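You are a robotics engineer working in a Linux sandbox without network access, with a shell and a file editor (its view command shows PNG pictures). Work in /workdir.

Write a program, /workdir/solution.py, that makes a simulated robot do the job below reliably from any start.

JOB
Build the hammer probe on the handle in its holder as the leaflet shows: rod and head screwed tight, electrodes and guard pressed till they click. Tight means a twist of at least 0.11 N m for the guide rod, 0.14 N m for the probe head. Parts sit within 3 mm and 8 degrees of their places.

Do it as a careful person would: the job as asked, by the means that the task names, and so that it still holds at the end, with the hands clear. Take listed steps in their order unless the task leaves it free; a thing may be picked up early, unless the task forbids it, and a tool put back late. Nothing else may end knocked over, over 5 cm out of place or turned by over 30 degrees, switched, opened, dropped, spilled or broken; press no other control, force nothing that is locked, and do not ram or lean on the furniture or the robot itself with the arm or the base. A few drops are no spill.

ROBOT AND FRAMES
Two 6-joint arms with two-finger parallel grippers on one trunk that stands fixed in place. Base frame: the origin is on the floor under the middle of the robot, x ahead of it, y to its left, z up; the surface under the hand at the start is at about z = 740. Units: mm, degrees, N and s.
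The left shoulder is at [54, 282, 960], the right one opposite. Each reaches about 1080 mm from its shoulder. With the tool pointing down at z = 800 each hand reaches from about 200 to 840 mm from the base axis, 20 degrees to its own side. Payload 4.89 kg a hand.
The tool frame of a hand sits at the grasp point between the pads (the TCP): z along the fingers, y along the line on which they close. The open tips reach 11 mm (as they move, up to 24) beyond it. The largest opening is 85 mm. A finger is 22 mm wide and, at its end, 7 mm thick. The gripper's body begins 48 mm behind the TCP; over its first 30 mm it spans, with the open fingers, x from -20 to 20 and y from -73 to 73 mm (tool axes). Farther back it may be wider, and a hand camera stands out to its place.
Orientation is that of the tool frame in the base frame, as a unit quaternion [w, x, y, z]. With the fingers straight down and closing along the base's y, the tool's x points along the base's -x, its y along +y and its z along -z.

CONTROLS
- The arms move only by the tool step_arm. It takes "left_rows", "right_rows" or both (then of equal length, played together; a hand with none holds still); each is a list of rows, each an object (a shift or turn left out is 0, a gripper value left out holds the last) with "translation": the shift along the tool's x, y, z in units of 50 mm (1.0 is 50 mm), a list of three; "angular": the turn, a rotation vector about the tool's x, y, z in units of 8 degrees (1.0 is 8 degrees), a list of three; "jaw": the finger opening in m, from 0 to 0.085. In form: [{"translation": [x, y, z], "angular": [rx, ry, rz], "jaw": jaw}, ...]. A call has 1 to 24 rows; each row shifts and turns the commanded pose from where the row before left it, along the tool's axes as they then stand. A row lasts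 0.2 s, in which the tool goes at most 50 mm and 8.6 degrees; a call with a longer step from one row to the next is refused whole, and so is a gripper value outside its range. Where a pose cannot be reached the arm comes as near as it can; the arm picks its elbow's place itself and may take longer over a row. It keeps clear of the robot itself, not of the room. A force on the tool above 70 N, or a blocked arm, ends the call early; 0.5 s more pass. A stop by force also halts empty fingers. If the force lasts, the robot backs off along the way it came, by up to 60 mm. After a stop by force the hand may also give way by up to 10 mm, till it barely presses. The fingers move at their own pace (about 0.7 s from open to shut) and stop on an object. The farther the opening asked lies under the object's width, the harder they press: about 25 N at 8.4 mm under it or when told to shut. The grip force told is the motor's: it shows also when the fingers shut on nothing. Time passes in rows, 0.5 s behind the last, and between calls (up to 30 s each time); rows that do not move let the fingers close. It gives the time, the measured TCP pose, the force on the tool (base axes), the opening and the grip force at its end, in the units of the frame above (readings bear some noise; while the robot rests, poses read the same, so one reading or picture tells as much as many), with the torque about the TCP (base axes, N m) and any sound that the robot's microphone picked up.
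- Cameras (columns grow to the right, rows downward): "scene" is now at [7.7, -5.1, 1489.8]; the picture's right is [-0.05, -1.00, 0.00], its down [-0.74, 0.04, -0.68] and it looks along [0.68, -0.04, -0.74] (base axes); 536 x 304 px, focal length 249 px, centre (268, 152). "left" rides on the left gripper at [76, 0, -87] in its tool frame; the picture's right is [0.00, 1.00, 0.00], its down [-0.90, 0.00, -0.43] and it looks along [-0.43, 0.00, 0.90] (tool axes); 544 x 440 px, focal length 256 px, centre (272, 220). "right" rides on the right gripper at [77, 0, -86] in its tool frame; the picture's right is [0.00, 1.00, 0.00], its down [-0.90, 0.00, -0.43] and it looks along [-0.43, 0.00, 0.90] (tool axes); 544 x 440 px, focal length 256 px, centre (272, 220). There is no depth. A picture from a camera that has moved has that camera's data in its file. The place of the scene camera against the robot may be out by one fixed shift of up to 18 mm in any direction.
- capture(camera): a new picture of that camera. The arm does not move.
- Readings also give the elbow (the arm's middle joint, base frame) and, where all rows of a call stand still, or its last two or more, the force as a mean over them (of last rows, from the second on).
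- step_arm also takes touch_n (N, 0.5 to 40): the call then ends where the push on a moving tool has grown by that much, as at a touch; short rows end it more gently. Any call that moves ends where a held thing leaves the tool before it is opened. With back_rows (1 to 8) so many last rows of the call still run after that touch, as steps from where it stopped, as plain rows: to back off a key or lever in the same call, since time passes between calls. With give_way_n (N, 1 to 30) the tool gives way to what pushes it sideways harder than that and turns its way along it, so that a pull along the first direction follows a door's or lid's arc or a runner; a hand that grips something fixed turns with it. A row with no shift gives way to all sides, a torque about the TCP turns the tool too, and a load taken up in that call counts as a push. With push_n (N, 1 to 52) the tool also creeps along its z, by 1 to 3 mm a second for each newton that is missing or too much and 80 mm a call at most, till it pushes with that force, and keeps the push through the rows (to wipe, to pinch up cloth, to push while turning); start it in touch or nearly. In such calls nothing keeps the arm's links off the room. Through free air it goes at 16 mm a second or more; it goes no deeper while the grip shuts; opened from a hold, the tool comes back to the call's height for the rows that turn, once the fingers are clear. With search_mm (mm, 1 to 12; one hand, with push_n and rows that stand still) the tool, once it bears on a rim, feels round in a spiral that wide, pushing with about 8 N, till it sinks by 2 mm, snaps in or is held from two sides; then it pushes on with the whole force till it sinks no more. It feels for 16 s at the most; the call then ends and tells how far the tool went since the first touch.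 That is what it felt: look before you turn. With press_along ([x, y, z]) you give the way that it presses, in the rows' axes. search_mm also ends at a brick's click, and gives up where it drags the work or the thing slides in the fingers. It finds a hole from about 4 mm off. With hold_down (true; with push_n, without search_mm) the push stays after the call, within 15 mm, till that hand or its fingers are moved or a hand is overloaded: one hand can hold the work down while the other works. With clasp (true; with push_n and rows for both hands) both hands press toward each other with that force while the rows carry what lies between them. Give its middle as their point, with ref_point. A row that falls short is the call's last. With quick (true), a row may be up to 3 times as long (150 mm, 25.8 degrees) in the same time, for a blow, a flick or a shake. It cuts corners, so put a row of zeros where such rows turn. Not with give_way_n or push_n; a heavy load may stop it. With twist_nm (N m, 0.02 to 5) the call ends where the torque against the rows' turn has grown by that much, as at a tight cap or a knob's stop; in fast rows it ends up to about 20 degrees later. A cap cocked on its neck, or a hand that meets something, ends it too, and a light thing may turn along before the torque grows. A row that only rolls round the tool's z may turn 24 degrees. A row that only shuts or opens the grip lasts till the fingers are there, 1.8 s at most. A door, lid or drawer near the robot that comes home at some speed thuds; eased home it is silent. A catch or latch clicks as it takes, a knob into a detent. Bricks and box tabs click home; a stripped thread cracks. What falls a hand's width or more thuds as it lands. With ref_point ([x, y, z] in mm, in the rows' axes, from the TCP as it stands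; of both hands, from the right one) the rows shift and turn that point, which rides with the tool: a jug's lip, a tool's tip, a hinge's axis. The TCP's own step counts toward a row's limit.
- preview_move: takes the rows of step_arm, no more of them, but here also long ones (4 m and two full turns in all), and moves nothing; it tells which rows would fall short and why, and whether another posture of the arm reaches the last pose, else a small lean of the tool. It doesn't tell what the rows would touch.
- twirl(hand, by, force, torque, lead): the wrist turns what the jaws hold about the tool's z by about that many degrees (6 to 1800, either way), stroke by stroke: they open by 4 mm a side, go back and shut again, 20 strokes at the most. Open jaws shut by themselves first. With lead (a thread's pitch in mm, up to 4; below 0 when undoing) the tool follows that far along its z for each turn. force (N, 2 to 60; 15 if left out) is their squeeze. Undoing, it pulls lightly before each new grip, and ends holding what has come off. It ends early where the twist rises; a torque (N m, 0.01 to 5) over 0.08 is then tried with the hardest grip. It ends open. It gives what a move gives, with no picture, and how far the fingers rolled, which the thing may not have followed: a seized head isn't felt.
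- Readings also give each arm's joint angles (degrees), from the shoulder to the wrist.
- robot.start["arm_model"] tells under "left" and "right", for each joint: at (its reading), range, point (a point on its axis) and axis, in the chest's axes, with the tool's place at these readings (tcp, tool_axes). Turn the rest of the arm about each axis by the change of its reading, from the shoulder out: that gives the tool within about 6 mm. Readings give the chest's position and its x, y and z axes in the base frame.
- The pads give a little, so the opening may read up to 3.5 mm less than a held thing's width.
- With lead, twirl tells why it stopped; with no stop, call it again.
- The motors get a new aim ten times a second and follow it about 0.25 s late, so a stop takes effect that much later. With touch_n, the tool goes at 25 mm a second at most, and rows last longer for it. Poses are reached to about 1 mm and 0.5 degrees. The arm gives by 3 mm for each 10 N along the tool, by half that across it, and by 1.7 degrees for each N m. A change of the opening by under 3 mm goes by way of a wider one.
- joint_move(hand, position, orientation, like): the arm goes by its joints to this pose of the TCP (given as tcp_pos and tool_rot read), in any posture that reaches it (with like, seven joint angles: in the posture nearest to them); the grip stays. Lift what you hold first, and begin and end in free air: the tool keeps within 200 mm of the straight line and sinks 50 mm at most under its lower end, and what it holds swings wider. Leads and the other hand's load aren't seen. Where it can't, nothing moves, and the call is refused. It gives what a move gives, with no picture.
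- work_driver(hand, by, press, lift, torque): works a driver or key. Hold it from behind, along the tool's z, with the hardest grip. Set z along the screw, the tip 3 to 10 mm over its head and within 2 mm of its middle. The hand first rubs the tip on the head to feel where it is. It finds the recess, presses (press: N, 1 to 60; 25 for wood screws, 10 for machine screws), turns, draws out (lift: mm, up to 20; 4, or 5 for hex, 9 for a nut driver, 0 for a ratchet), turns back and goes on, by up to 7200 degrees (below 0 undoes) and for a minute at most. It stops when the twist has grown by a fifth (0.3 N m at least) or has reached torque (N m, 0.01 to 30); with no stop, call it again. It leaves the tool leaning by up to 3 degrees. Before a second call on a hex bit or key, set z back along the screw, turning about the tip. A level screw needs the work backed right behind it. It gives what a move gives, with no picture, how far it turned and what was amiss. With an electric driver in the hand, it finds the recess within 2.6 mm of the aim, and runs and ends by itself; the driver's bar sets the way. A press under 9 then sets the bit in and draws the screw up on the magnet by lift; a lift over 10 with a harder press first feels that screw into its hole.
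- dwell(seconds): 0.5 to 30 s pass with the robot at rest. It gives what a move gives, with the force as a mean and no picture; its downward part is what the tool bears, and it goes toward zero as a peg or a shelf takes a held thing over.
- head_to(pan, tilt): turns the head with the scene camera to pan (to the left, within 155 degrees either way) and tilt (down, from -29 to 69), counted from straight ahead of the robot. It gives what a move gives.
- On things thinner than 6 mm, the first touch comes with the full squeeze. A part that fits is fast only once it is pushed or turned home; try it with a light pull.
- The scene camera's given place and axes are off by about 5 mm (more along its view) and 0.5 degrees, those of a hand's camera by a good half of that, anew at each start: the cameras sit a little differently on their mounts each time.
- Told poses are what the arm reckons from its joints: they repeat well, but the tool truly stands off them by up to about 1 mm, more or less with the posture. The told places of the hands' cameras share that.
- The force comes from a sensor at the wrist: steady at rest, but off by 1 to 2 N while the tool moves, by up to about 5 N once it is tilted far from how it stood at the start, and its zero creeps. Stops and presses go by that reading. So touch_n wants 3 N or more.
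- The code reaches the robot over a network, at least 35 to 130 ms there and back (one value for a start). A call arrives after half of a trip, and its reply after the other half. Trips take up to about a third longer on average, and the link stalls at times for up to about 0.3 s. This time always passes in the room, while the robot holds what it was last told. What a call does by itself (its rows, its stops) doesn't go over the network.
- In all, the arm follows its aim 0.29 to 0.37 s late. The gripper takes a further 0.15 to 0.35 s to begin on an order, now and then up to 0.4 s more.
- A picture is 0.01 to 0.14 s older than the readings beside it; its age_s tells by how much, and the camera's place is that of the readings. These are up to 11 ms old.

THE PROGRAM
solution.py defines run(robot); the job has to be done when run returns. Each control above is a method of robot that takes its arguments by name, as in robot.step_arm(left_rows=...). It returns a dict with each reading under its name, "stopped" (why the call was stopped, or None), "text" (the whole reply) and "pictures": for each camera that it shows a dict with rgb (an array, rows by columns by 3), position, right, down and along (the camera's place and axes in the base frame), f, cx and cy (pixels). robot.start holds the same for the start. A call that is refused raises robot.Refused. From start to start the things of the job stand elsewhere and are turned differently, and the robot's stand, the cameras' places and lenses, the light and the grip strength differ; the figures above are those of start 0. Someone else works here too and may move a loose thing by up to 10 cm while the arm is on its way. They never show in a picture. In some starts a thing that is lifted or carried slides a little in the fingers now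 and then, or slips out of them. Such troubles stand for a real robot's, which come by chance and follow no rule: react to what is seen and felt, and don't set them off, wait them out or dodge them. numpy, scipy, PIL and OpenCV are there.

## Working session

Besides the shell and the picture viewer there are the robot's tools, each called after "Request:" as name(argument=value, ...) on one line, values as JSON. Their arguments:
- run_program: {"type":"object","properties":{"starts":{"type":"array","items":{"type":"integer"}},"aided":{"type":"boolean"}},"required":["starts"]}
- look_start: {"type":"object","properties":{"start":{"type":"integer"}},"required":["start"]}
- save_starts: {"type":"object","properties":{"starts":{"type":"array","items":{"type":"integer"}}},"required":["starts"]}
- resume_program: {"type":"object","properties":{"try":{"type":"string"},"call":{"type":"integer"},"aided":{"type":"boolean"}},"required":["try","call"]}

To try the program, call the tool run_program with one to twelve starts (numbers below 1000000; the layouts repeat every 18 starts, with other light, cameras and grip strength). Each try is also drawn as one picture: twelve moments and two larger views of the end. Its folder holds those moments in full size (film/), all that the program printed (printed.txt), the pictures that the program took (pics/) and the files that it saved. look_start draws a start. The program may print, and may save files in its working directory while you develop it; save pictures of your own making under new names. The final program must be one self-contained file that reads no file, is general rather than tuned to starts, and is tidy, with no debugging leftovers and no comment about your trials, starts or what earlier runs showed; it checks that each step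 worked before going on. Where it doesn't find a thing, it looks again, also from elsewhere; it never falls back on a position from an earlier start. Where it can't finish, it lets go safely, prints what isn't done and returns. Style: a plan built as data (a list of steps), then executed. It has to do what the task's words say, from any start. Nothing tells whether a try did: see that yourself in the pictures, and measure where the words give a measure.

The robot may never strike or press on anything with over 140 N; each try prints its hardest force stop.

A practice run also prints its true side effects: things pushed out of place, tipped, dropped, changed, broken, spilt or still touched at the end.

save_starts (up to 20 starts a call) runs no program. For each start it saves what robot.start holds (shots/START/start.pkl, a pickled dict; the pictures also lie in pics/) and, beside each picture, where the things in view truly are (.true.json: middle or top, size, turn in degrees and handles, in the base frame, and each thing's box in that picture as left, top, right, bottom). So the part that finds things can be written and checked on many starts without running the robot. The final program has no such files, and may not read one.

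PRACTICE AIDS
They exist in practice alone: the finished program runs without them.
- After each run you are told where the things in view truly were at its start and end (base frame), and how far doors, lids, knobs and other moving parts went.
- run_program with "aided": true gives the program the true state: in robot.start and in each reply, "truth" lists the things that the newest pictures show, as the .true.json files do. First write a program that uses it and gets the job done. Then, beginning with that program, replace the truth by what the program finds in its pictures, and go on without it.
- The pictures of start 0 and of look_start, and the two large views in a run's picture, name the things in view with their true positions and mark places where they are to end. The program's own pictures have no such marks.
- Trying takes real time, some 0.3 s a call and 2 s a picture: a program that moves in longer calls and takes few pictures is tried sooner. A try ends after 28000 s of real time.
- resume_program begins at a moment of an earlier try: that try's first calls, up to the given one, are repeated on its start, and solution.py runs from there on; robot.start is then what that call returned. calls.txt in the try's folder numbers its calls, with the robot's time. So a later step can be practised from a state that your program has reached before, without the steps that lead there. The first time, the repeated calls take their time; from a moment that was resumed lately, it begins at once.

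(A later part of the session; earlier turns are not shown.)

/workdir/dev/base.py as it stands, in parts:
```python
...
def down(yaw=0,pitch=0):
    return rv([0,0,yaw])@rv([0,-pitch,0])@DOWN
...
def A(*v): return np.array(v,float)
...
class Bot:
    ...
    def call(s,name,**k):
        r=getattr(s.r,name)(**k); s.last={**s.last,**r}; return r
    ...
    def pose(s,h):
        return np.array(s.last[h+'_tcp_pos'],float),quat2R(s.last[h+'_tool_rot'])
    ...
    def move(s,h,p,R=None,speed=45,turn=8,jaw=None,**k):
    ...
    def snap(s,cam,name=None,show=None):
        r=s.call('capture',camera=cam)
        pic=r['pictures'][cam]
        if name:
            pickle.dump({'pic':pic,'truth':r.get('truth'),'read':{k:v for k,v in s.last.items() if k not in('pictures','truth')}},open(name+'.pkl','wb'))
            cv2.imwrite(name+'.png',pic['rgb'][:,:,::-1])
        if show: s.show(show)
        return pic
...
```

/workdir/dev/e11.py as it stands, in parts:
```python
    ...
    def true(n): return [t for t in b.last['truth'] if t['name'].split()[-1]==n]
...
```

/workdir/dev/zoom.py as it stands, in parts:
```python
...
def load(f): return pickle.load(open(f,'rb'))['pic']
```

```bash
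cd /workdir && cat runs/015_start0/printed.txt | cut -c1-330
```

```text
move right [ 710   30 1020] err [0.7 0.2 0.3] ang [-0.11  0.23  0.11] F [-0.3, -0.6, -0.6] gap 45.2 
move right [ 560. -330. 1060.] err [0.1 0.7 0.3] ang [0.11 0.   0.11] F [-0.6, -0.4, -0.3] gap 45.2 
# step_arm {} 
     t: 285.6 | tcp_pos: [705.4, 37.6, 819.6] | ft_force: [-1.1, -0.5, -0.6] | mean force: [-1.09, -0.26, -0.54] | ft_torque: [-0.06, -0.08, 0.15] | finger_gap: 55.2 | grip_force: 0.0
move left [678.7  84.3 904.4] err [-0.3 -0.6 -0.8] ang [ 0.14 -0.08  0.17] F [-0.8, -0.4, -0.5] gap 55.2 
move left [763 162 900] err [-1.2 -0.7 -0.2] ang [0.11 0.11 0.11] F [0.1, -0.1, 0.3] gap 66.5 
move left [763.  162.  802.5] err [-0.4  0.3 -0.3] ang [0.11 0.   0.11] F [0.2, -0.2, -0.1] gap 66.5 
move left [763.  162.  772.5] err [0.7 0.2 9.4] ang [-1.72 -0.8  -0.34] F [-3.9, 3.5, 19.2] gap 67.5 
grip t 294.6 [762.5, 161.5, 772.9] F [-0.4, -0.4, 2.9] T [-0.01, 0.1, -0.01] 0.0 15.1 []
STOP t: 295.7 | tcp_pos: [762.6, 162.7, 775.1] | ft_force: [0.0, 0.0, -0.4] | ft_torque: [-0.02, 0.05, 0.0] | finger_gap: 0.0 | grip_force: 18.9 | stopped in row 3 (left hand): the held thing left the tool; the commanded pose is now the measured one
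move left [763.  162.  802.5] err [ -0.4   0.7 -27.4] ang [ 0.   -0.11  0.  ] F [0.0, 0.0, -0.4] gap 0.0 
move left [ 763.  162. 1050.] err [ 0.1 -0.4  0.1] ang [0. 0. 0.] F [0.2, -0.1, -0.5] gap 0.0 
   TRUE probe head [779.0, 251.0, 763.0] 94.0 0 [749.0, 778.0] {}
move left [763. 162. 900.] err [-0.1 -0.7  0.5] ang [0.   0.23 0.  ] F [0.2, -0.1, -0.1] gap 65.5 
move left [779.  251.  802.5] err [ 0.2 -0.6  1.1] ang [0.   0.11 0.  ] F [0.0, -0.3, 0.0] gap 65.5 
move left [779.  251.  772.5] err [ 0.3 -0.6  0.3] ang [0.   0.11 0.  ] F [-0.2, -0.3, 0.3] gap 65.5 
grip t 305.5 [779.2, 250.5, 773.1] F [-0.2, 0.0, 0.1] T [0.0, 0.02, -0.01] 46.0 25.0 []
move left [779.  251.  802.5] err [ 0.  -0.5  0.7] ang [0.   0.11 0.  ] F [-0.2, -0.2, -1.1] gap 46.0 
move left [ 779.  251. 1050.] err [-0.6 -0.5  0.7] ang [0.   0.11 0.  ] F [-0.1, 0.1, -1.0] gap 46.0 
   TRUE probe head [778.0, 251.0, 1041.0] 94.0 0 [1027.0, 1056.0] {}
move right [698.7 -34.1 938.6] err [-0.9  0.8  0.2] ang [-0.12 -0.08  0.2 ] F [1.5, 0.4, -0.8] gap 55.2 
move right [700.  -26.6 852.2] err [-1.1  1.2  0.3] ang [-0.07 -0.04  0.31] F [0.9, 1.0, -0.9] gap 54.8 
move right [708.   18.7 813.6] err [-1.1  0.7 -0.4] ang [ 0.03 -0.09  0.2 ] F [1.1, 0.5, -0.7] gap 54.8 
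# step_arm {} 
     t: 317.7 | tcp_pos: [707.1, 19.2, 813.2] | ft_force: [1.9, 0.4, -0.4] | mean force: [1.65, 0.39, -0.62] | ft_torque: [0.1, 0.02, 0.13] | finger_gap: 31.5 | grip_force: 24.7
move left [ 710   30 1030] err [-0.2 -0.9  0.8] ang [ 0.04  0.11 -0.13] F [0.3, -0.6, -0.9] gap 46.0 
move left [710.   30.  979.5] err [ 0.3 -0.3  1. ] ang [-0.22  0.08 -0.24] F [-0.1, -0.5, -0.3] gap 46.0 
   TRUE guide rod [709.0, 30.0, 884.0] 87.0 0 [817.0, 951.0] {}
   TRUE probe head [711.0, 30.0, 971.0] -126.0 0 [956.0, 985.0] {}
STOP t: 325.7 | tcp_pos: [709.6, 30.0, 969.3] | ft_force: [-0.7, -0.1, 0.9] | ft_torque: [0.04, 0.05, 0.01] | finger_gap: 46.0 | grip_force: 24.4 | stopped in row 8 (left hand): the force on the tool changed by as much as was asked; the commanded pose now lies on the row's line, as far along as the tool got
move left [710  30 960] err [-0.4  0.   9.3] ang [-0.22  0.08 -0.24] F [-0.7, -0.1, 0.9] gap 46.0 
touch t 325.7 [709.6, 30.0, 969.3] F [-0.7, -0.1, 0.9] T [0.04, 0.05, 0.01] 46.0 24.4 ['stopped in row 8 (left hand): the force on the tool changed by as much']
   TRUE guide rod [710.0, 30.0, 884.0] 87.0 0 [817.0, 951.0] {}
   TRUE probe head [710.0, 30.0, 960.0] -126.0 0 [945.0, 974.0] {}
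turn j6=-151 t 329.8 [710.4, 29.6, 968.2] F [-2.1, 0.2, 3.8] T [0.04, 0.16, 0.0] 45.5 24.3 []
   TRUE guide rod [710.0, 30.0, 884.0] 87.0 0 [817.0, 951.0] {}
   TRUE probe head [711.0, 30.0, 958.0] -78.0 0 [944.0, 973.0] {}
back t 335.5 [710.6, 29.7, 966.7] F [0.0, -0.4, -0.2] T [0.04, 0.01, 0.0] 54.0 0.1 []
turn j6=-151 t 341.5 [710.1, 29.9, 965.5] F [-0.1, -0.2, 3.6] T [-0.02, 0.06, 0.02] 45.5 25.2 []
   TRUE guide rod [709.0, 30.0, 884.0] 87.0 0 [817.0, 951.0] {}
   TRUE probe head [709.0, 30.0, 957.0] -30.0 0 [943.0, 972.0] {}
back t 346.4 [710.0, 29.2, 964.3] F [0.3, -0.2, 0.4] T [0.01, 0.08, 0.0] 53.5 0.1 []
turn j6=-151 t 353.2 [709.9, 30.1, 962.9] F [0.1, -0.1, 4.0] T [0.04, 0.09, 0.02] 45.2 24.7 []
   TRUE guide rod [709.0, 30.0, 884.0] 87.0 0 [817.0, 951.0] {}
   TRUE probe head [709.0, 30.0, 956.0] 18.0 0 [941.0, 970.0] {}
back t 358.7 [710.1, 29.4, 961.4] F [0.0, -0.2, -0.3] T [0.01, 0.03, -0.01] 54.5 0.0 []
turn j6=-151 t 365.1 [710.1, 29.8, 960.3] F [-0.2, -0.2, 3.6] T [0.03, 0.08, 0.03] 46.0 24.6 []
   TRUE guide rod [709.0, 30.0, 884.0] 87.0 0 [817.0, 951.0] {}
   TRUE probe head [709.0, 30.0, 955.0] 66.0 0 [940.0, 969.0] {}
back t 370.0 [709.9, 29.8, 958.3] F [0.2, -0.3, -0.3] T [0.02, 0.06, 0.0] 54.0 0.1 []
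turn j6=-20 t 374.9 [709.7, 29.8, 957.7] F [-0.4, -0.9, 0.2] T [0.1, 0.03, -0.04] 45.2 24.6 ['stopped in row 9 (left hand): the torque grew by the amount asked; the']
   TRUE guide rod [710.0, 30.0, 884.0] 92.0 0 [817.0, 951.0] {}
   TRUE probe head [710.0, 29.0, 954.0] -113.0 0 [939.0, 969.0] {}
dwell [-0.04, 0.03, 0.16] t 376.2 [709.7, 29.8, 957.7] F [-0.5, -0.2, -0.3] T [0.03, 0.0, -0.07] 45.2 24.4 []
dwell [-0.04, 0.06, 0.02] t 378.3 [709.7, 29.8, 957.7] F [-0.4, 0.0, 0.0] T [0.0, -0.01, 0.08] 45.2 24.9 []
dwell [0.01, 0.05, 0.01] t 380.4 [709.7, 29.8, 957.7] F [-0.4, -0.2, -0.3] T [0.03, -0.02, 0.11] 45.2 24.0 []
dwell [-0.05, 0.02, -0.04] t 382.5 [709.7, 29.8, 957.7] F [-0.4, 0.1, -0.5] T [-0.02, -0.01, 0.13] 45.2 24.9 []
open [-0.1, 0.02, 0.13] t 383.9 [709.7, 29.8, 957.7] F [-0.1, -0.1, -0.3] T [0.01, 0.0, -0.01] 66.0 0.0 []
   TRUE guide rod [710.0, 30.0, 884.0] 84.0 0 [817.0, 951.0] {}
   TRUE probe head [710.0, 30.0, 954.0] -122.0 0 [939.0, 968.0] {}
   TRUE probe handle [709.0, 30.0, 788.0] -90.0 0 [749.0, 827.0] {}
move left [ 710   30 1050] err [ 0.  -0.2  0. ] ang [-0.05 -0.1  -0.  ] F [-0.1, -0.4, -0.6] gap 66.0 
# step_arm {} 
     t: 387.9 | tcp_pos: [707.4, 19.0, 813.5] | ft_force: [1.2, 1.2, -0.3] | mean force: [1.06, 1.08, -0.39] | ft_torque: [-0.05, 0.06, 0.16] | finger_gap: 54.8 | grip_force: 0.0
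move right [698.7 -34.1 898.6] err [-0.1 -0.6 -0.5] ang [ 0.24  0.21 -0.09] F [1.0, 0.9, -1.1] gap 54.8 
move right [ 560. -330. 1060.] err [ 0.6 -1.1 -0.8] ang [0.34 0.11 0.11] F [-0.2, -0.1, -0.1] gap 54.8 
move left [ 730   30 1020] err [0.7 0.4 0.1] ang [ 0.11 -0.23 -0.11] F [0.1, -0.6, 0.3] gap 66.0 
   TRUE probe head [709.0, 30.0, 954.0] -122.0 0 [939.0, 968.0] {}
move left [ 560.  330. 1060.] err [ 1.4  0.4 -0.2] ang [-0.11 -0.46 -0.23] F [0.2, -0.3, -0.1] gap 66.0 
move right [ 800  -60 1050] err [ 0.8 -1.4 -0.1] ang [-0.    0.49 -0.  ] F [-0.1, -0.1, -0.7] gap 54.8 
move right [ 800   27 1050] err [ -0.2 -12.7  -0.2] ang [ 0.08 -0.24 -0.  ] F [-0.6, -0.8, 0.2] gap 54.8 
move right [800  27 900] err [ -0.4 -11.4  -1.6] ang [ 0.24 -0.08 -0.  ] F [0.0, -0.3, -0.2] gap 34.8 
move right [800.   27.  813.5] err [ -0.2 -11.1  -1.1] ang [ 0.32  0.   -0.  ] F [-0.3, -0.8, 0.0] gap 34.8 
move right [800.   27.  783.5] err [ -0.3 -11.4  -1.6] ang [ 0.32  0.   -0.  ] F [-0.2, -0.5, 0.0] gap 34.8 
grip t 409.0 [799.8, 15.7, 782.0] F [0.0, -0.7, -0.3] T [0.1, 0.01, 0.01] 11.5 24.9 []
move right [800.   27.  813.5] err [ -0.4 -11.3  -1. ] ang [ 0.24 -0.08 -0.  ] F [0.0, -0.7, -0.8] gap 11.5 
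move right [ 800.   27. 1050.] err [ -0.3 -12.7  -1. ] ang [ 0.24 -0.08 -0.  ] F [0.1, -0.7, -0.4] gap 11.5 
   TRUE electrode [800.0, 25.0, 1039.0] 33.0 0 [1016.0, 1061.0] {}
   TRUE electrode [588.0, -78.0, 771.0] 41.0 0 [749.0, 794.0] {}
move right [ 702.4   19.4 1038. ] err [ -0.1 -12.2   0.4] ang [ 0.14  0.21 -0.  ] F [0.2, -0.3, -0.3] gap 11.5 
move right [ 702.4   19.4 1006.5] err [ -0.3 -11.9   0.1] ang [0.14 0.21 0.15] F [-0.5, -0.2, 0.0] gap 11.5 
   TRUE probe head [709.0, 30.0, 954.0] -122.0 0 [939.0, 968.0] {}
   TRUE electrode [696.0, -2.0, 996.0] -179.0 0 [973.0, 1018.0] {}
   TRUE electrode [588.0, -78.0, 771.0] 41.0 0 [749.0, 794.0] {}
STOP t: 422.1 | tcp_pos: [702.0, 7.4, 991.7] | ft_force: [-0.1, -0.5, 0.9] | ft_torque: [0.05, -0.02, 0.01] | finger_gap: 11.5 | grip_force: 25.2 | stopped in row 10 (right hand): the force on the tool changed by as much as was asked; the commanded pose now lies on the row's line, as far along as the tool got
move right [702.4  19.4 983. ] err [ -0.4 -12.    8.7] ang [0.14 0.21 0.15] F [-0.1, -0.5, 0.9] gap 11.5 
touch t 422.1 [702.0, 7.4, 991.7] F [-0.1, -0.5, 0.9] T [0.05, -0.02, 0.01] 11.5 25.2 ['stopped in row 10 (right hand): the force on the tool changed by as mu']
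   TRUE electrode [696.0, -1.0, 981.0] -179.0 0 [959.0, 1004.0] {}
   TRUE electrode [588.0, -78.0, 771.0] 41.0 0 [749.0, 794.0] {}
push 8 t 424.0 [702.2, 7.6, 991.5] F [-0.5, -1.4, 7.7] T [0.15, 0.06, 0.02] 11.5 24.3 []
push 14 t 425.7 [702.9, 7.8, 991.3] F [-1.8, -2.0, 14.6] T [0.24, 0.03, 0.03] 11.5 24.5 []
push 20 t 427.5 [702.7, 7.5, 991.1] F [-1.5, -1.7, 18.8] T [0.23, 0.11, 0.03] 11.5 24.5 []
push 28 t 429.3 [702.6, 7.7, 990.9] F [-2.0, -2.7, 27.9] T [0.35, 0.13, 0.01] 11.5 25.1 []
   TRUE electrode [697.0, -1.0, 980.0] -179.0 1 [958.0, 1003.0] {}
   TRUE electrode [588.0, -78.0, 771.0] 41.0 0 [749.0, 794.0] {}
move right [ 702.4   19.4 1058. ] err [ -1.2   0.5 -15.9] ang [-0.46 -0.12 -0.  ] F [0.3, -0.5, -0.9] gap 23.5 
   TRUE electrode [690.0, -39.0, 755.0] 167.0 90 [748.0, 762.0] {}
   TRUE electrode [588.0, -78.0, 771.0] 41.0 0 [749.0, 794.0] {}
move right [ 588  -78 1050] err [ -1.4   1.1 -14.8] ang [-0.23 -0.11  0.  ] F [0.3, -0.6, 0.1] gap 23.5 
move right [588 -78 900] err [ -1.3  -0.4 -14.2] ang [-0.34  0.23  0.  ] F [0.0, -0.8, -0.3] gap 34.8 
move right [588.  -78.  813.5] err [ -2.   -1.5 -14.1] ang [-0.34  0.23  0.  ] F [0.1, -0.3, -0.3] gap 34.8 
move right [588.  -78.  783.5] err [ -2.   -1.3 -11.9] ang [-0.23  0.11  0.  ] F [-1.6, -1.0, 5.5] gap 34.8 
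grip t 441.4 [586.2, -77.6, 772.5] F [-0.6, 3.7, 8.5] T [0.25, 0.09, 0.01] 11.5 24.8 []
move right [588.  -78.  813.5] err [ -1.6  -0.8 -14.8] ang [-0.69  0.23  0.  ] F [0.0, -0.5, -0.8] gap 11.5 
move right [ 588.  -78. 1050.] err [ -1.    0.6 -13.8] ang [-0.69  0.23  0.  ] F [-0.1, -0.2, -0.5] gap 11.5 
   TRUE electrode [690.0, -39.0, 755.0] 167.0 90 [748.0, 762.0] {}
   TRUE electrode [588.0, -77.0, 1035.0] 41.0 0 [1013.0, 1058.0] {}
move right [ 715.6   40.6 1038. ] err [ -1.    0.9 -15.9] ang [-0.47  0.13 -0.  ] F [0.1, -0.5, -0.3] gap 11.5 
move right [ 715.6   40.6 1006.5] err [ -1.   -0.4 -14.9] ang [-0.37  0.19 -0.1 ] F [-0.5, -0.6, 1.2] gap 11.5 
   TRUE probe head [710.0, 30.0, 954.0] -122.0 0 [939.0, 968.0] {}
   TRUE electrode [690.0, -39.0, 755.0] 167.0 90 [748.0, 762.0] {}
   TRUE electrode [715.0, 41.0, 991.0] 98.0 0 [968.0, 1013.0] {}
STOP t: 450.5 | tcp_pos: [714.6, 40.4, 991.6] | ft_force: [-0.1, -0.6, 0.9] | ft_torque: [0.06, -0.01, 0.0] | finger_gap: 11.5 | grip_force: 24.5 | stopped in row 3 (right hand): the force on the tool changed by as much as was asked; the commanded pose now lies on the row's line, as far along as the tool got
move right [715.6  40.6 983. ] err [-1.  -0.2  8.6] ang [-0.47  0.13 -0.1 ] F [-0.1, -0.6, 0.9] gap 11.5 
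touch t 450.5 [714.6, 40.4, 991.6] F [-0.1, -0.6, 0.9] T [0.06, -0.01, 0.0] 11.5 24.5 ['stopped in row 3 (right hand): the force on the tool changed by as muc']
   TRUE electrode [690.0, -39.0, 755.0] 167.0 90 [748.0, 762.0] {}
   TRUE electrode [715.0, 42.0, 991.0] 98.0 0 [968.0, 1013.0] {}
push 8 t 452.4 [715.4, 40.9, 991.4] F [-0.2, -0.3, 7.5] T [0.02, -0.07, 0.0] 11.5 24.8 []
push 14 t 454.2 [715.6, 41.1, 991.3] F [0.1, -0.7, 12.5] T [0.08, -0.08, -0.01] 11.5 25.1 []
push 20 t 455.9 [715.1, 40.8, 991.1] F [0.5, -0.8, 21.0] T [0.11, -0.11, 0.01] 11.5 25.3 []
push 28 t 457.7 [715.9, 41.1, 990.9] F [0.4, 0.0, 27.7] T [0.03, -0.14, 0.01] 11.5 24.6 []
   TRUE electrode [690.0, -39.0, 755.0] 167.0 90 [748.0, 762.0] {}
   TRUE electrode [717.0, 42.0, 990.0] 98.0 1 [968.0, 1013.0] {}
move right [ 715.6   40.6 1058. ] err [ -0.8  -0.5 -16.2] ang [-0.4   0.96 -0.01] F [-0.2, -0.2, -0.1] gap 24.5 
   TRUE electrode [690.0, -39.0, 755.0] 167.0 90 [748.0, 762.0] {}
   TRUE electrode [716.0, 41.0, 983.0] 92.0 0 [961.0, 1006.0] {}
move right [ 560. -330. 1060.] err [ -1.5  -0.4 -11.5] ang [-0.11  0.8  -0.11] F [-0.1, 0.0, -0.4] gap 24.5 
```

```bash
cd /workdir && cat > dev/list.py <<'E'
import json,pickle,glob,numpy as np
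for s in range(18):
    T={}
    for c in('scene','left','right'):
        for t in json.load(open(f'shots/{s}/pics/000_{c}.true.json'))['things']:
            T[(t['name'],tuple(t['centre']))]=t
    st=pickle.load(open(f'shots/{s}/start.pkl','rb'))
    out=[]
    for (n,c),t in sorted(T.items()):
        k=n.split()[-1]
        if k in('t-shirt','top','board','rod'): continue
        out.append('%s(%d,%d%s%s)'%(k[:3],c[0],c[1],',T' if t['foot_top_z'][0]<747 else '',',%d°'%t['tilt'] if t['tilt'] else ''))
    print(s,' '.join(out),np.round(st['left_tcp_pos']),np.round(st['right_tcp_pos']))
E
python dev/list.py; python - <<'E'
import pickle
st=pickle.load(open('/workdir/shots/0/start.pkl','rb'))
print(st.keys()); print(st['arm_model']); print(st['text'])
E
```

```text
0 ele(588,-78) ele(800,27) gua(864,56,T,17°) han(710,30) hea(763,162) buf(520,53) buf(744,-243) wei(783,93) [ 556.  263. 1038.] [ 622. -259. 1070.]
1 ele(771,69) ele(906,-274,T) gua(696,-119) han(760,-20) hea(789,-177) buf(569,-195) buf(725,215) wei(841,123) [ 536.  165. 1026.] [ 548. -320. 1115.]
2 ele(556,-114) ele(569,-56) gua(498,-112,T,19°) han(710,80) hea(740,-97) buf(682,262) buf(836,-27) wei(598,37) [ 664.  417. 1086.] [ 530. -182. 1087.]
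3 ele(726,-420) ele(792,-151) gua(612,-158) han(710,-120) hea(885,-207,T) buf(672,-22) buf(846,23) wei(729,170) [ 685.  296. 1043.] [ 615. -302. 1069.]
4 ele(692,-167) ele(779,-140) gua(583,-46) han(710,-20) hea(823,149) buf(567,-153) buf(792,-43) wei(679,124) [ 525.  198. 1069.] [ 584. -261. 1082.]
5 ele(657,-295) gua(627,-154) han(760,-20) hea(771,-172) buf(575,-219) buf(595,14) wei(933,116,T) [ 518.  213. 1082.] [ 656. -324. 1081.]
6 ele(584,92) ele(810,-202) gua(630,66) han(710,80) hea(533,1) buf(642,-18) buf(802,6) wei(801,265) [ 668.  289. 1054.] [ 646. -273. 1092.]
7 ele(501,-110,T) ele(603,-99) gua(757,-208) han(710,-20) hea(841,-24) buf(819,-291) buf(857,-148,T,31°) wei(530,59) [ 573.  254. 1062.] [ 564. -281. 1080.]
8 ele(657,-166) ele(799,-160) gua(666,-25) han(760,-70) hea(542,-150,T,14°) buf(675,-352) buf(708,155) wei(822,161) [ 688.  335. 1042.] [ 585. -271. 1074.]
9 ele(524,-150) ele(825,-306) gua(758,-357) han(710,-70) hea(828,-127) buf(506,33,T,45°) buf(525,-213) wei(683,150) [ 508.  238. 1054.] [ 587. -308. 1079.]
10 ele(561,-131) ele(792,-112) gua(881,-274,T) han(710,-70) hea(625,-109) buf(550,-248) buf(588,-15) wei(656,168) [ 506.  240. 1052.] [ 677. -384. 1091.]
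11 ele(596,17) ele(646,-33) gua(741,-230) han(710,30) hea(720,-37) buf(656,-86) buf(696,200) wei(593,297) [ 496.  352. 1129.] [ 550. -106. 1075.]
12 ele(562,52) ele(696,149) gua(815,15) han(710,80) hea(857,-164,T,21°) buf(519,185) buf(790,91) wei(599,6) [ 633.  317. 1052.] [ 542. -242. 1044.]
13 ele(627,-126) ele(672,7) gua(598,-182) han(710,-20) hea(500,38,T,18°) buf(722,-80) buf(826,176) wei(764,237) [ 603.  205. 1062.] [ 621. -251. 1115.]
14 ele(577,24) ele(762,86) gua(580,-98) han(710,30) hea(889,-18,T) buf(641,-26) buf(830,175) wei(832,272) [ 633.  429. 1035.] [ 620. -143. 1045.]
15 ele(551,-17,T) ele(687,-197) gua(879,-144) han(760,-20) hea(916,98,T,15°) buf(573,42) buf(862,-45) wei(686,76) [ 524.  200. 1048.] [ 582. -206. 1063.]
16 ele(615,-110) ele(696,-217) gua(840,-302) han(710,-20) hea(842,15) buf(667,-143) wei(513,168) [ 519.  212. 1126.] [ 639. -255. 1075.]
17 ele(493,211,T) ele(841,-29) gua(673,204) han(710,130) hea(789,74) buf(503,-33,T,31°) buf(604,20) wei(648,343) [ 506.  397. 1127.] [ 553.  -93. 1117.]
dict_keys(['stopped', 'text', 't', 'left_tcp_pos', 'left_tool_rot', 'left_ft_force', 'left_ft_torque', 'left_finger_gap', 'left_grip_force', 'left_joint angles', 'left_elbow', 'right_tcp_pos', 'right_tool_rot', 'right_ft_force', 'right_ft_torque', 'right_finger_gap', 'right_grip_force', 'right_joint angles', 'right_elbow', 'chest position', 'chest axes', 'head pan, tilt', 'pictures', 'arm_model'])
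{'left': {'at': [2.59, 3.39, 0.0, 102.01, 105.41, 89.98, 2.57], 'range': [[-170.0, 170.0], [-95.0, 112.0], [0.0, 0.0], [2.0, 164.0], [-66.0, 273.0], [-170.0, 170.0], [-175.0, 175.0]], 'point': [[60.0, 420.0, 0.0], [53.8, 282.1, 0.0], [53.8, 282.1, 0.0], [84.8, 411.9, 424.3], [462.3, 394.8, 320.2], [456.6, 267.9, 320.2], [556.5, 263.4, 220.2]], 'axis': [[0.0, 0.0, -1.0], [0.0452, 0.999, 0.0], [0.0, 0.0, 0.0], [0.0452, 0.999, 0.0], [-0.0452, -0.999, 0.0], [0.999, -0.0452, 0.0002], [-0.0002, 0.0004, 1.0]], 'slides': [False, False, False, False, False, False, False], 'tcp': [556.5, 263.3, 78.1], 'tool_axes': [[-1.0, 0.0003, -0.0002], [0.0003, 1.0, -0.0004], [0.0002, -0.0004, -1.0]]}, 'right': {'at': [2.72, 11.15, 0.0, 88.36, 99.44, 89.94, 2.68], 'range': [[-170.0, 170.0], [-95.0, 112.0], [0.0, 0.0], [2.0, 164.0], [-66.0, 273.0], [-170.0, 170.0], [-175.0, 175.0]], 'point': [[60.0, -420.0, 0.0], [53.5, -282.2, 0.0], [53.5, -282.2, 0.0], [141.8, -409.1, 417.0], [528.0, -390.8, 352.1], [521.9, -263.9, 352.1], [621.7, -259.1, 252.0]], 'axis': [[0.0, 0.0, 1.0], [-0.0474, 0.9989, 0.0], [0.0, 0.0, 0.0], [-0.0474, 0.9989, 0.0], [0.0474, -0.9989, 0.0], [-0.9989, -0.0474, 0.0013], [-0.0013, 0.0009, -1.0]], 'slides': [False, False, False, False, False, False, False], 'tcp': [621.5, -259.0, 110.0], 'tool_axes': [[-1.0, -0.0007, 0.0013], [-0.0007, 1.0, 0.0009], [-0.0013, 0.0009, -1.0]]}}
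t: 0.0
left_tcp_pos: [556.5, 263.0, 1038.1]
left_tool_rot: [0.0, 0.0, 1.0, 0.0]
left_ft_force: [0.0, 0.0, 0.0]
left_ft_torque: [0.0, 0.0, 0.0]
left_finger_gap: 85.2
left_grip_force: 0.0
left_joint angles: [2.6, 3.4, 0.0, 102.0, 105.4, 90.0, 2.6]
left_elbow: [85.1, 411.9, 1384.1]
right_tcp_pos: [621.5, -259.3, 1069.9]
right_tool_rot: [-0.001, 0.0, 1.0, 0.001]
right_ft_force: [0.0, 0.0, 0.0]
right_ft_torque: [0.0, 0.0, 0.0]
right_finger_gap: 85.2
right_grip_force: 0.0
right_joint angles: [2.7, 11.2, 0.0, 88.4, 99.4, 89.9, 2.7]
right_elbow: [141.7, -409.1, 1376.9]
chest position: [-0.0, -0.0, 960.1]
chest axes: [[1.0, -0.0004, 0.0], [0.0004, 1.0, 0.0], [0.0, 0.0, 1.0]]
head pan, tilt: [-3.1, 47.4]
```

```bash
cd /workdir && cat > dev/e12.py <<'E'
import time
def run(robot):
    b=Bot(robot)
    t0=time.time(); print('wall start',t0%10000)
    def st(tag,h):
        r=b.last; print(tag,'t',r['t'],r[h+'_tcp_pos'],'F',r[h+'_ft_force'],'T',r[h+'_ft_torque'],r[h+'_finger_gap'],r[h+'_grip_force'],[l[:200] for l in r['text'].split('\n') if not l.startswith(('left_','right_','chest','head','t:','left j','right j'))])
    def true(n): return [t for t in b.last['truth'] if t['name'].split()[-1]==n]
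    h='right'
    def go(p,R=None,**k):
        b.move(h,p,R,**k)
        if np.linalg.norm(b.pose(h)[0]-p)>1.5 and not b.last['stopped']:
            b.cmd[h]=b.pose(h); b.move(h,p,R,**k)
    b.move('left',[500,420,1060])
    go(A(600,-100,1000),down(0)); b.snap(h,'s0')
    T={n:true(n) for n in('head','guard','electrode')}
    def fresh(n,xy):
        return min(true(n),key=lambda t:np.hypot(t['centre'][0]-xy[0],t['centre'][1]-xy[1]))
    def pick(n,xy,dz,wide,jaw,name):
        go(A(xy[0],xy[1],900),down(0),jaw=wide); b.snap(h,name+'_0')
        t=fresh(n,xy); xy=t['centre'][:2]; z=t['foot_top_z'][0]+dz
        go(A(xy[0],xy[1],z+40),speed=30); b.move(h,[xy[0],xy[1],z],speed=15); b.snap(h,name+'_1')
        b.call('step_arm',**{h+'_rows':[{'jaw':jaw/1000}]}); st('grip',h)
        b.move(h,[xy[0],xy[1],z+30],speed=10)
        b.move(h,[xy[0],xy[1],900],speed=30); b.snap(h,name+'_2',n)
    H=T['head'][0]
    go(A(H['centre'][0],H['centre'][1],900)); b.snap(h,'h0'); H=true('head')[0]
    ya=H['yaw']; c=A(*H['centre'][:2],H['foot_top_z'][1]); u=A(np.cos(np.radians(ya)),np.sin(np.radians(ya)),0)
    yw=(ya+90)%180-90
    E=sorted(T['electrode'],key=lambda t:np.hypot(t['centre'][0]-600,t['centre'][1]+100))
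    for k,e in enumerate(E[:2]):
        name='electrode%d'%(k+1)
        pick('electrode',e['centre'],13+24,35,0,name)
        s=c+u*12.5*(1-2*k)
        go(A(s[0],s[1],900),down(yw)); go(s+A(0,0,37+5)); b.snap(h,name+'_3','electrode head')
        b.move(h,s+A(0,0,20),speed=2,touch_n=4); st('touch',h); b.snap(h,None,'electrode')
        if b.pose(h)[0][2]>s[2]+34:
            r=b.call('step_arm',right_rows=[{}]*2,push_n=8,search_mm=3); st('search',h); b.snap(h,None,'electrode head')
        for f in (8,12,16,20,25,32):
            r=b.call('step_arm',right_rows=[{}]*5,push_n=f); st('push %d'%f,h)
            if 'click' in r['text']: print(r['text'],r.keys()); break
        b.snap(h,name+'_4','electrode')
        b.call('step_arm',right_rows=[{'jaw':0.024}]); st('open',h); b.cmd[h]=b.pose(h)
        go(A(s[0],s[1],900)); b.snap(h,name+'_5','electrode')
    pick('guard',T['guard'][0]['centre'],56-22+17,70,0,'guard')
    go(A(c[0],c[1],900)); go(c+A(0,0,51+5)); b.snap(h,'guard_3','guard head')
    b.move(h,c+A(0,0,20),speed=2,touch_n=4); st('touch',h); b.snap(h,None,'guard head')
    r=b.call('step_arm',right_rows=[{}]*2,push_n=8,search_mm=3); st('search',h); b.snap(h,None,'guard head')
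    for f in (8,12,16,20,25,32,40):
        r=b.call('step_arm',right_rows=[{}]*5,push_n=f); st('push %d'%f,h)
        if 'click' in r['text']: break
    b.snap(h,'guard_4','guard head')
    b.call('step_arm',right_rows=[{'jaw':0.07}]); st('open',h); b.cmd[h]=b.pose(h)
    go(A(c[0],c[1],900)); b.snap(h,'guard_5','guard head')
    print('wall end',time.time()%10000,'sim',b.last['t'])
E
cat dev/base.py dev/e12.py > solution.py
```

```text
(no output)
```

Request:
run_program(starts=[1,10,11], aided=true)

```text
start 1: the program ran to its end; ended at 119 s after 83 calls; force stops 0; side effects: none; picture: runs/016_start1/film.png
truly, at the start (base frame, mm): rubber buffer middle [725.0, 215.0, 755.0], turned -51.0 degrees; rubber buffer middle [569.0, -195.0, 755.0], turned -140.0 degrees; slide weight middle [841.0, 123.0, 780.0], turned 118.0 degrees; guide rod middle [639.0, 143.0, 771.0], turned 0.0 degrees; probe head middle [789.0, -177.0, 763.0], turned 86.0 degrees; electrode middle [771.0, 69.0, 771.0], turned 175.0 degrees; electrode middle [906.0, -274.0, 762.0], turned 129.0 degrees; electrode guard middle [696.0, -119.0, 777.0], turned 101.0 degrees; probe handle middle [760.0, -20.0, 788.0], turned -90.0 degrees; hammer probe parts board middle [730.0, -20.0, 761.0], turned -90.0 degrees; folded teal t-shirt middle [673.0, -458.0, 771.0], turned -89.0 degrees; folded teal t-shirt middle [666.0, -453.0, 750.0], turned -91.0 degrees; red long-sleeved top middle [800.0, 398.0, 768.0], its own corners (two of the hem, then the upper outer ends) [[813.0, 314.0, 744.0], [769.0, 323.0, 741.0], [727.0, 402.0, 755.0], [798.0, 458.0, 755.0]], the middle of its top edge [719.0, 419.0, 753.0], 15% lying open
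truly, at the end (base frame, mm): rubber buffer middle [725.0, 215.0, 755.0], turned -51.0 degrees; rubber buffer middle [569.0, -195.0, 755.0], turned -140.0 degrees; slide weight middle [841.0, 123.0, 780.0], turned 118.0 degrees; guide rod middle [640.0, 143.0, 771.0], turned 0.0 degrees; probe head middle [793.0, -178.0, 763.0], turned 85.0 degrees; electrode middle [794.0, -165.0, 792.0], turned -102.0 degrees; electrode guard middle [793.0, -178.0, 793.0], turned 101.0 degrees; probe handle middle [760.0, -20.0, 788.0], turned -90.0 degrees; hammer probe parts board middle [730.0, -20.0, 761.0], turned -90.0 degrees; yellow t-shirt middle [893.0, -445.0, 769.0], its own corners (two of the hem, then the upper outer ends) [[942.0, -465.0, 742.0], [876.0, -460.0, 741.0], [808.0, -466.0, 741.0], [959.0, -407.0, 741.0]], the middle of its top edge [839.0, -430.0, 762.0], 20% lying open; folded teal t-shirt middle [673.0, -458.0, 771.0], turned -89.0 degrees; folded teal t-shirt middle [666.0, -453.0, 750.0], turned -91.0 degrees; hammer probe leaflet middle [1113.0, -57.0, 873.0], turned -83.0 degrees; red long-sleeved top middle [800.0, 398.0, 768.0], its own corners (two of the hem, then the upper outer ends) [[813.0, 314.0, 744.0], [769.0, 323.0, 741.0], [727.0, 402.0, 755.0], [798.0, 458.0, 755.0]], the middle of its top edge [719.0, 419.0, 753.0], 15% lying open
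763.0] 85.0 0 [749.0, 778.0] {}
   TRUE electrode guard [789.0, -178.0, 808.0] 101.0 0 [780.0, 836.0] {}
STOP t: 85.2 | tcp_pos: [789.8, -176.9, 818.9] | ft_force: [0.2, -0.2, 0.5] | ft_torque: [0.04, -0.03, 0.03] | finger_gap: 48.6 | grip_force: 20.8 | heard: snap | stopped in row 11 (right hand): the force on the tool changed by as much as was asked; the commanded pose now lies on the row's line, as far along as the tool got
move right [ 789. -177.  798.] err [ 0.8  0.1 20.9] ang [-0.11 -0.11  0.  ] F [0.2, -0.2, 0.5] gap 48.6 
touch t 85.2 [789.8, -176.9, 818.9] F [0.2, -0.2, 0.5] T [0.04, -0.03, 0.03] 48.6 20.8 ['heard: snap', "stopped in row 11 (right hand): the force on the tool changed by as much as was asked; the commanded pose now lies on the row's line, as far along as the tool got"]
   TRUE probe head [789.0, -178.0, 764.0] 85.0 0 [749.0, 778.0] {}
   TRUE electrode guard [789.0, -178.0, 793.0] 101.0 0 [765.0, 821.0] {}
search t 102.6 [792.9, -176.6, 818.8] F [0.1, 2.4, 7.8] T [0.01, 0.05, 0.02] 48.6 20.9 ['the right tool went since the first touch: [2.9, 0.3, 0.0]']
   TRUE probe head [793.0, -177.0, 764.0] 84.0 0 [749.0, 778.0] {}
   TRUE electrode guard [793.0, -177.0, 793.0] 101.0 0 [765.0, 821.0] {}
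push 8 t 104.4 [792.5, -176.9, 818.8] F [0.7, 1.8, 7.5] T [-0.02, 0.07, 0.01] 48.6 21.2 []
push 12 t 106.1 [792.7, -176.9, 818.8] F [-2.5, 2.2, 11.6] T [-0.09, 0.1, 0.0] 48.6 21.1 []
push 16 t 107.9 [792.8, -176.9, 818.7] F [-4.7, 1.7, 17.7] T [-0.09, 0.06, 0.0] 48.6 20.9 []
push 20 t 109.6 [792.8, -177.0, 818.2] F [-2.2, 1.4, 19.3] T [0.05, 0.05, 0.02] 48.6 21.1 []
push 25 t 111.3 [793.4, -177.2, 809.0] F [-0.9, 0.8, 14.9] T [0.07, 0.04, 0.03] 48.6 20.8 []
push 32 t 113.0 [793.1, -177.4, 793.6] F [0.7, 1.1, 14.7] T [0.06, 0.05, 0.02] 48.6 20.2 []
push 40 t 114.8 [793.8, -177.2, 788.2] F [-5.0, 0.3, 39.3] T [0.0, 0.18, 0.02] 49.3 21.2 []
   TRUE probe head [793.0, -178.0, 763.0] 85.0 0 [749.0, 778.0] {}
   TRUE electrode guard [793.0, -178.0, 793.0] 101.0 0 [765.0, 821.0] {}
open t 117.1 [794.8, -177.3, 788.2] F [0.0, 0.2, 0.3] T [-0.03, 0.02, 0.02] 70.0 0.0 []
move right [ 789. -177.  900.] err [ -1.6   0.  -19.5] ang [-0.    0.34  0.  ] F [-0.4, 0.3, -0.5] gap 70.0 
move right [ 789. -177.  900.] err [ 0.4 -0.2 -0.5] ang [-0.    0.11  0.  ] F [0.0, -0.1, 0.4] gap 70.0 
   TRUE probe head [793.0, -178.0, 763.0] 85.0 0 [749.0, 778.0] {}
   TRUE electrode guard [793.0, -178.0, 793.0] 101.0 0 [765.0, 821.0] {}
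wall end 8164.655610322952 sim 119.3

start 10: the program ran to its end; ended at 120 s after 84 calls; force stops 0; side effects: none; picture: runs/016_start10/film.png
truly, at the start (base frame, mm): rubber buffer middle [588.0, -15.0, 755.0], turned -132.0 degrees; rubber buffer middle [550.0, -248.0, 755.0], turned -51.0 degrees; slide weight middle [656.0, 168.0, 780.0], turned 34.0 degrees; guide rod middle [589.0, 93.0, 771.0], turned 0.0 degrees; probe head middle [625.0, -109.0, 763.0], turned -39.0 degrees; electrode middle [792.0, -112.0, 771.0], turned -104.0 degrees; electrode middle [561.0, -131.0, 771.0], turned -143.0 degrees; electrode guard middle [881.0, -274.0, 768.0], turned -141.0 degrees; folded teal t-shirt middle [623.0, -508.0, 771.0], turned -89.0 degrees; folded teal t-shirt middle [616.0, -503.0, 750.0], turned -91.0 degrees; yellow t-shirt middle [843.0, -495.0, 769.0], its own corners (two of the hem, then the upper outer ends) [[892.0, -515.0, 742.0], [826.0, -510.0, 741.0], [758.0, -516.0, 741.0], [909.0, -457.0, 741.0]], the middle of its top edge [789.0, -480.0, 762.0], 20% lying open; red long-sleeved top middle [750.0, 348.0, 768.0], its own corners (two of the hem, then the upper outer ends) [[763.0, 264.0, 744.0], [719.0, 273.0, 741.0], [677.0, 352.0, 755.0], [748.0, 408.0, 755.0]], the middle of its top edge [669.0, 369.0, 753.0], 15% lying open; probe handle middle [710.0, -70.0, 788.0], turned -90.0 degrees
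truly, at the end (base frame, mm): rubber buffer middle [588.0, -15.0, 755.0], turned -132.0 degrees; rubber buffer middle [550.0, -248.0, 755.0], turned -51.0 degrees; slide weight middle [656.0, 168.0, 780.0], turned 34.0 degrees; guide rod middle [590.0, 93.0, 771.0], turned 0.0 degrees; probe head middle [625.0, -108.0, 763.0], turned -71.0 degrees; electrode middle [619.0, -62.0, 755.0], turned 173.0 degrees; electrode middle [630.0, -152.0, 755.0], turned -176.0 degrees; electrode guard middle [815.0, -182.0, 777.0], turned -169.0 degrees; probe handle middle [710.0, -70.0, 788.0], turned -90.0 degrees; hammer probe parts board middle [680.0, -70.0, 761.0], turned -90.0 degrees; red long-sleeved top middle [750.0, 348.0, 768.0], its own corners (two of the hem, then the upper outer ends) [[763.0, 264.0, 744.0], [719.0, 273.0, 741.0], [677.0, 352.0, 755.0], [748.0, 408.0, 755.0]], the middle of its top edge [669.0, 369.0, 753.0], 15% lying open; folded teal t-shirt middle [623.0, -508.0, 771.0], turned -89.0 degrees; folded teal t-shirt middle [616.0, -503.0, 750.0], turned -91.0 degrees
[815.0, -182.0, 777.0] -169.0 0 [749.0, 805.0] {}
STOP t: 84.8 | tcp_pos: [624.2, -108.5, 815.5] | ft_force: [-0.1, -0.1, 0.5] | ft_torque: [0.03, -0.01, 0.0] | finger_gap: 0.0 | grip_force: 30.6 | heard: snap | stopped in row 10 (right hand): the force on the tool changed by as much as was asked; the commanded pose now lies on the row's line, as far along as the tool got
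move right [ 625. -109.  798.] err [-0.8  0.5 17.5] ang [ 0.    0.34 -0.  ] F [-0.1, -0.1, 0.5] gap 0.0 
touch t 84.8 [624.2, -108.5, 815.5] F [-0.1, -0.1, 0.5] T [0.03, -0.01, 0.0] 0.0 30.6 ['heard: snap', "stopped in row 10 (right hand): the force on the tool changed by as much as was asked; the commanded pose now lies on the row's line, as far along as the tool got"]
   TRUE probe head [624.0, -109.0, 763.0] -39.0 0 [749.0, 778.0] {}
   TRUE electrode guard [815.0, -182.0, 777.0] -169.0 0 [749.0, 805.0] {}
search t 102.3 [623.8, -105.7, 815.2] F [-1.7, -0.3, 8.5] T [0.04, 0.18, 0.02] 0.0 30.4 ['the right tool went since the first touch: [-0.4, 2.9, -0.1]', 'heard: pop']
   TRUE probe head [624.0, -105.0, 763.0] -41.0 0 [749.0, 778.0] {}
   TRUE electrode guard [815.0, -182.0, 777.0] -169.0 0 [749.0, 805.0] {}
push 8 t 104.2 [624.2, -105.7, 815.3] F [-1.5, -0.5, 8.2] T [0.11, 0.09, 0.0] 0.0 30.4 []
push 12 t 105.9 [624.2, -105.7, 815.2] F [-2.7, -1.3, 12.3] T [0.15, 0.13, 0.01] 0.0 30.1 []
push 16 t 107.7 [624.3, -105.7, 815.1] F [-3.8, -1.8, 16.5] T [0.14, 0.18, 0.02] 0.0 29.7 []
push 20 t 109.5 [624.4, -105.5, 815.3] F [-4.5, -1.8, 19.2] T [0.08, 0.17, 0.01] 0.0 30.8 ['heard: snap']
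push 25 t 111.3 [624.5, -105.5, 815.2] F [-6.2, -2.6, 25.9] T [0.06, 0.24, 0.0] 0.0 30.4 []
push 32 t 113.1 [624.6, -105.5, 815.2] F [-7.4, -3.1, 32.4] T [0.04, 0.32, 0.02] 0.0 30.1 []
push 40 t 114.8 [624.8, -105.4, 815.1] F [-9.3, -3.6, 39.4] T [-0.03, 0.36, 0.02] 0.0 30.4 []
   TRUE probe head [624.0, -105.0, 763.0] -41.0 0 [749.0, 778.0] {}
   TRUE electrode guard [815.0, -182.0, 777.0] -169.0 0 [749.0, 805.0] {}
open t 118.0 [625.3, -105.4, 815.4] F [0.5, -0.6, 0.1] T [0.09, 0.08, 0.0] 70.5 0.1 ['heard: pop, pop']
move right [ 625. -109.  900.] err [ -1.   -0.3 -17.4] ang [ 0.11 -0.34  0.  ] F [0.2, -0.5, -1.4] gap 70.5 
move right [ 625. -109.  900.] err [-0.2  0.   0. ] ang [ 0.    0.11 -0.  ] F [0.3, -0.1, -0.8] gap 70.5 
   TRUE probe head [625.0, -108.0, 763.0] -71.0 0 [749.0, 778.0] {}
   TRUE electrode guard [815.0, -182.0, 777.0] -169.0 0 [749.0, 805.0] {}
wall end 8157.833951473236 sim 120.2

start 11: the program ran to its end; ended at 111 s after 83 calls; force stops 0; side effects: none; picture: runs/016_start11/film.png
truly, at the start (base frame, mm): rubber buffer middle [696.0, 200.0, 755.0], turned 28.0 degrees; rubber buffer middle [656.0, -86.0, 755.0], turned -76.0 degrees; slide weight middle [593.0, 297.0, 780.0], turned -76.0 degrees; guide rod middle [589.0, 193.0, 771.0], turned 0.0 degrees; probe head middle [720.0, -37.0, 763.0], turned -21.0 degrees; electrode middle [646.0, -33.0, 771.0], turned 168.0 degrees; electrode middle [596.0, 17.0, 771.0], turned -123.0 degrees; electrode guard middle [741.0, -230.0, 777.0], turned 140.0 degrees; probe handle middle [710.0, 30.0, 788.0], turned -90.0 degrees; hammer probe parts board middle [680.0, 30.0, 761.0], turned -90.0 degrees; folded teal t-shirt middle [623.0, -408.0, 771.0], turned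 -89.0 degrees; folded teal t-shirt middle [617.0, -403.0, 750.0], turned -91.0 degrees
truly, at the end (base frame, mm): rubber buffer middle [697.0, 202.0, 755.0], turned 28.0 degrees; rubber buffer middle [657.0, -84.0, 755.0], turned -76.0 degrees; slide weight middle [594.0, 299.0, 780.0], turned -75.0 degrees; guide rod middle [590.0, 195.0, 771.0], turned 0.0 degrees; probe head middle [722.0, -33.0, 763.0], turned -14.0 degrees; electrode middle [734.0, -36.0, 793.0], turned 153.0 degrees; electrode middle [710.0, -30.0, 791.0], turned -138.0 degrees; electrode guard middle [722.0, -33.0, 793.0], turned 146.0 degrees; probe handle middle [711.0, 32.0, 788.0], turned -90.0 degrees; hammer probe parts board middle [681.0, 32.0, 761.0], turned -90.0 degrees; red long-sleeved top middle [750.0, 448.0, 768.0], its own corners (two of the hem, then the upper outer ends) [[763.0, 364.0, 744.0], [719.0, 373.0, 741.0], [677.0, 452.0, 755.0], [748.0, 508.0, 755.0]], the middle of its top edge [669.0, 469.0, 753.0], 15% lying open; hammer probe leaflet middle [1075.0, 118.0, 873.0], turned -105.0 degrees; yellow t-shirt middle [843.0, -395.0, 769.0], its own corners (two of the hem, then the upper outer ends) [[892.0, -415.0, 742.0], [826.0, -410.0, 741.0], [758.0, -416.0, 741.0], [909.0, -357.0, 741.0]], the middle of its top edge [789.0, -380.0, 762.0], 20% lying open; folded teal t-shirt middle [623.0, -408.0, 771.0], turned -89.0 degrees; folded teal t-shirt middle [617.0, -403.0, 750.0], turned -91.0 degrees
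robe head [721.0, -37.0, 763.0] -20.0 0 [749.0, 778.0] {}
   TRUE electrode guard [719.0, -36.0, 811.0] 140.0 0 [783.0, 839.0] {}
STOP t: 77.3 | tcp_pos: [720.3, -36.2, 815.8] | ft_force: [0.4, -0.4, 0.2] | ft_torque: [0.06, 0.02, 0.02] | finger_gap: 49.6 | grip_force: 31.7 | heard: snap | stopped in row 12 (right hand): the force on the tool changed by as much as was asked; the commanded pose now lies on the row's line, as far along as the tool got
move right [720. -37. 798.] err [ 0.3  0.8 17.8] ang [0.   0.   0.23] F [0.4, -0.4, 0.2] gap 49.6 
touch t 77.3 [720.3, -36.2, 815.8] F [0.4, -0.4, 0.2] T [0.06, 0.02, 0.02] 49.6 31.7 ['heard: snap', "stopped in row 12 (right hand): the force on the tool changed by as much as was asked; the commanded pose now lies on the row's line, as far along as the tool got"]
   TRUE probe head [719.0, -36.0, 763.0] -20.0 0 [749.0, 778.0] {}
   TRUE electrode guard [719.0, -36.0, 793.0] 140.0 0 [765.0, 821.0] {}
search t 94.7 [719.7, -33.9, 816.3] F [-3.5, -5.2, 7.3] T [-0.05, 0.08, 0.08] 49.6 31.8 ['the right tool went since the first touch: [-0.4, 2.1, 0.1]']
   TRUE probe head [719.0, -34.0, 764.0] -18.0 0 [749.0, 778.0] {}
   TRUE electrode guard [719.0, -34.0, 793.0] 139.0 0 [765.0, 821.0] {}
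push 8 t 96.4 [720.5, -34.0, 816.0] F [-2.1, -6.1, 8.4] T [-0.11, 0.07, 0.05] 49.6 31.4 []
push 12 t 98.1 [720.5, -34.0, 816.0] F [-0.8, -6.1, 10.1] T [-0.13, 0.04, 0.05] 49.6 31.9 []
push 16 t 99.8 [720.6, -34.0, 816.0] F [-1.8, -7.3, 16.1] T [-0.07, 0.13, 0.05] 49.6 31.1 []
push 20 t 101.5 [720.7, -33.9, 815.9] F [-2.8, -7.2, 19.8] T [-0.15, 0.14, 0.04] 49.6 31.8 []
push 25 t 103.2 [721.7, -33.7, 811.8] F [-1.6, -4.9, 19.4] T [-0.1, 0.08, -0.05] 49.6 31.6 []
push 32 t 104.8 [722.1, -33.8, 804.7] F [-2.2, -6.5, 29.3] T [0.04, 0.19, -0.05] 49.3 30.5 []
push 40 t 106.5 [722.4, -34.2, 803.7] F [-4.9, -9.7, 39.0] T [0.54, 0.28, 0.02] 49.3 30.5 []
   TRUE probe head [721.0, -33.0, 763.0] -14.0 0 [749.0, 778.0] {}
   TRUE electrode guard [721.0, -34.0, 793.0] 146.0 0 [765.0, 821.0] {}
open t 109.0 [723.3, -34.2, 804.1] F [0.0, -0.5, -0.1] T [0.06, 0.0, 0.02] 70.3 0.1 []
move right [720. -37. 900.] err [ -3.    3.3 -21. ] ang [-1.03  0.46 -0.  ] F [0.1, -0.6, -1.0] gap 70.3 
move right [720. -37. 900.] err [0.  0.1 0.4] ang [0. 0. 0.] F [0.2, -1.0, 0.1] gap 70.3 
   TRUE probe head [722.0, -33.0, 763.0] -14.0 0 [749.0, 778.0] {}
   TRUE electrode guard [722.0, -33.0, 793.0] 146.0 0 [765.0, 821.0] {}
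wall end 8153.790969371796 sim 111.2
```

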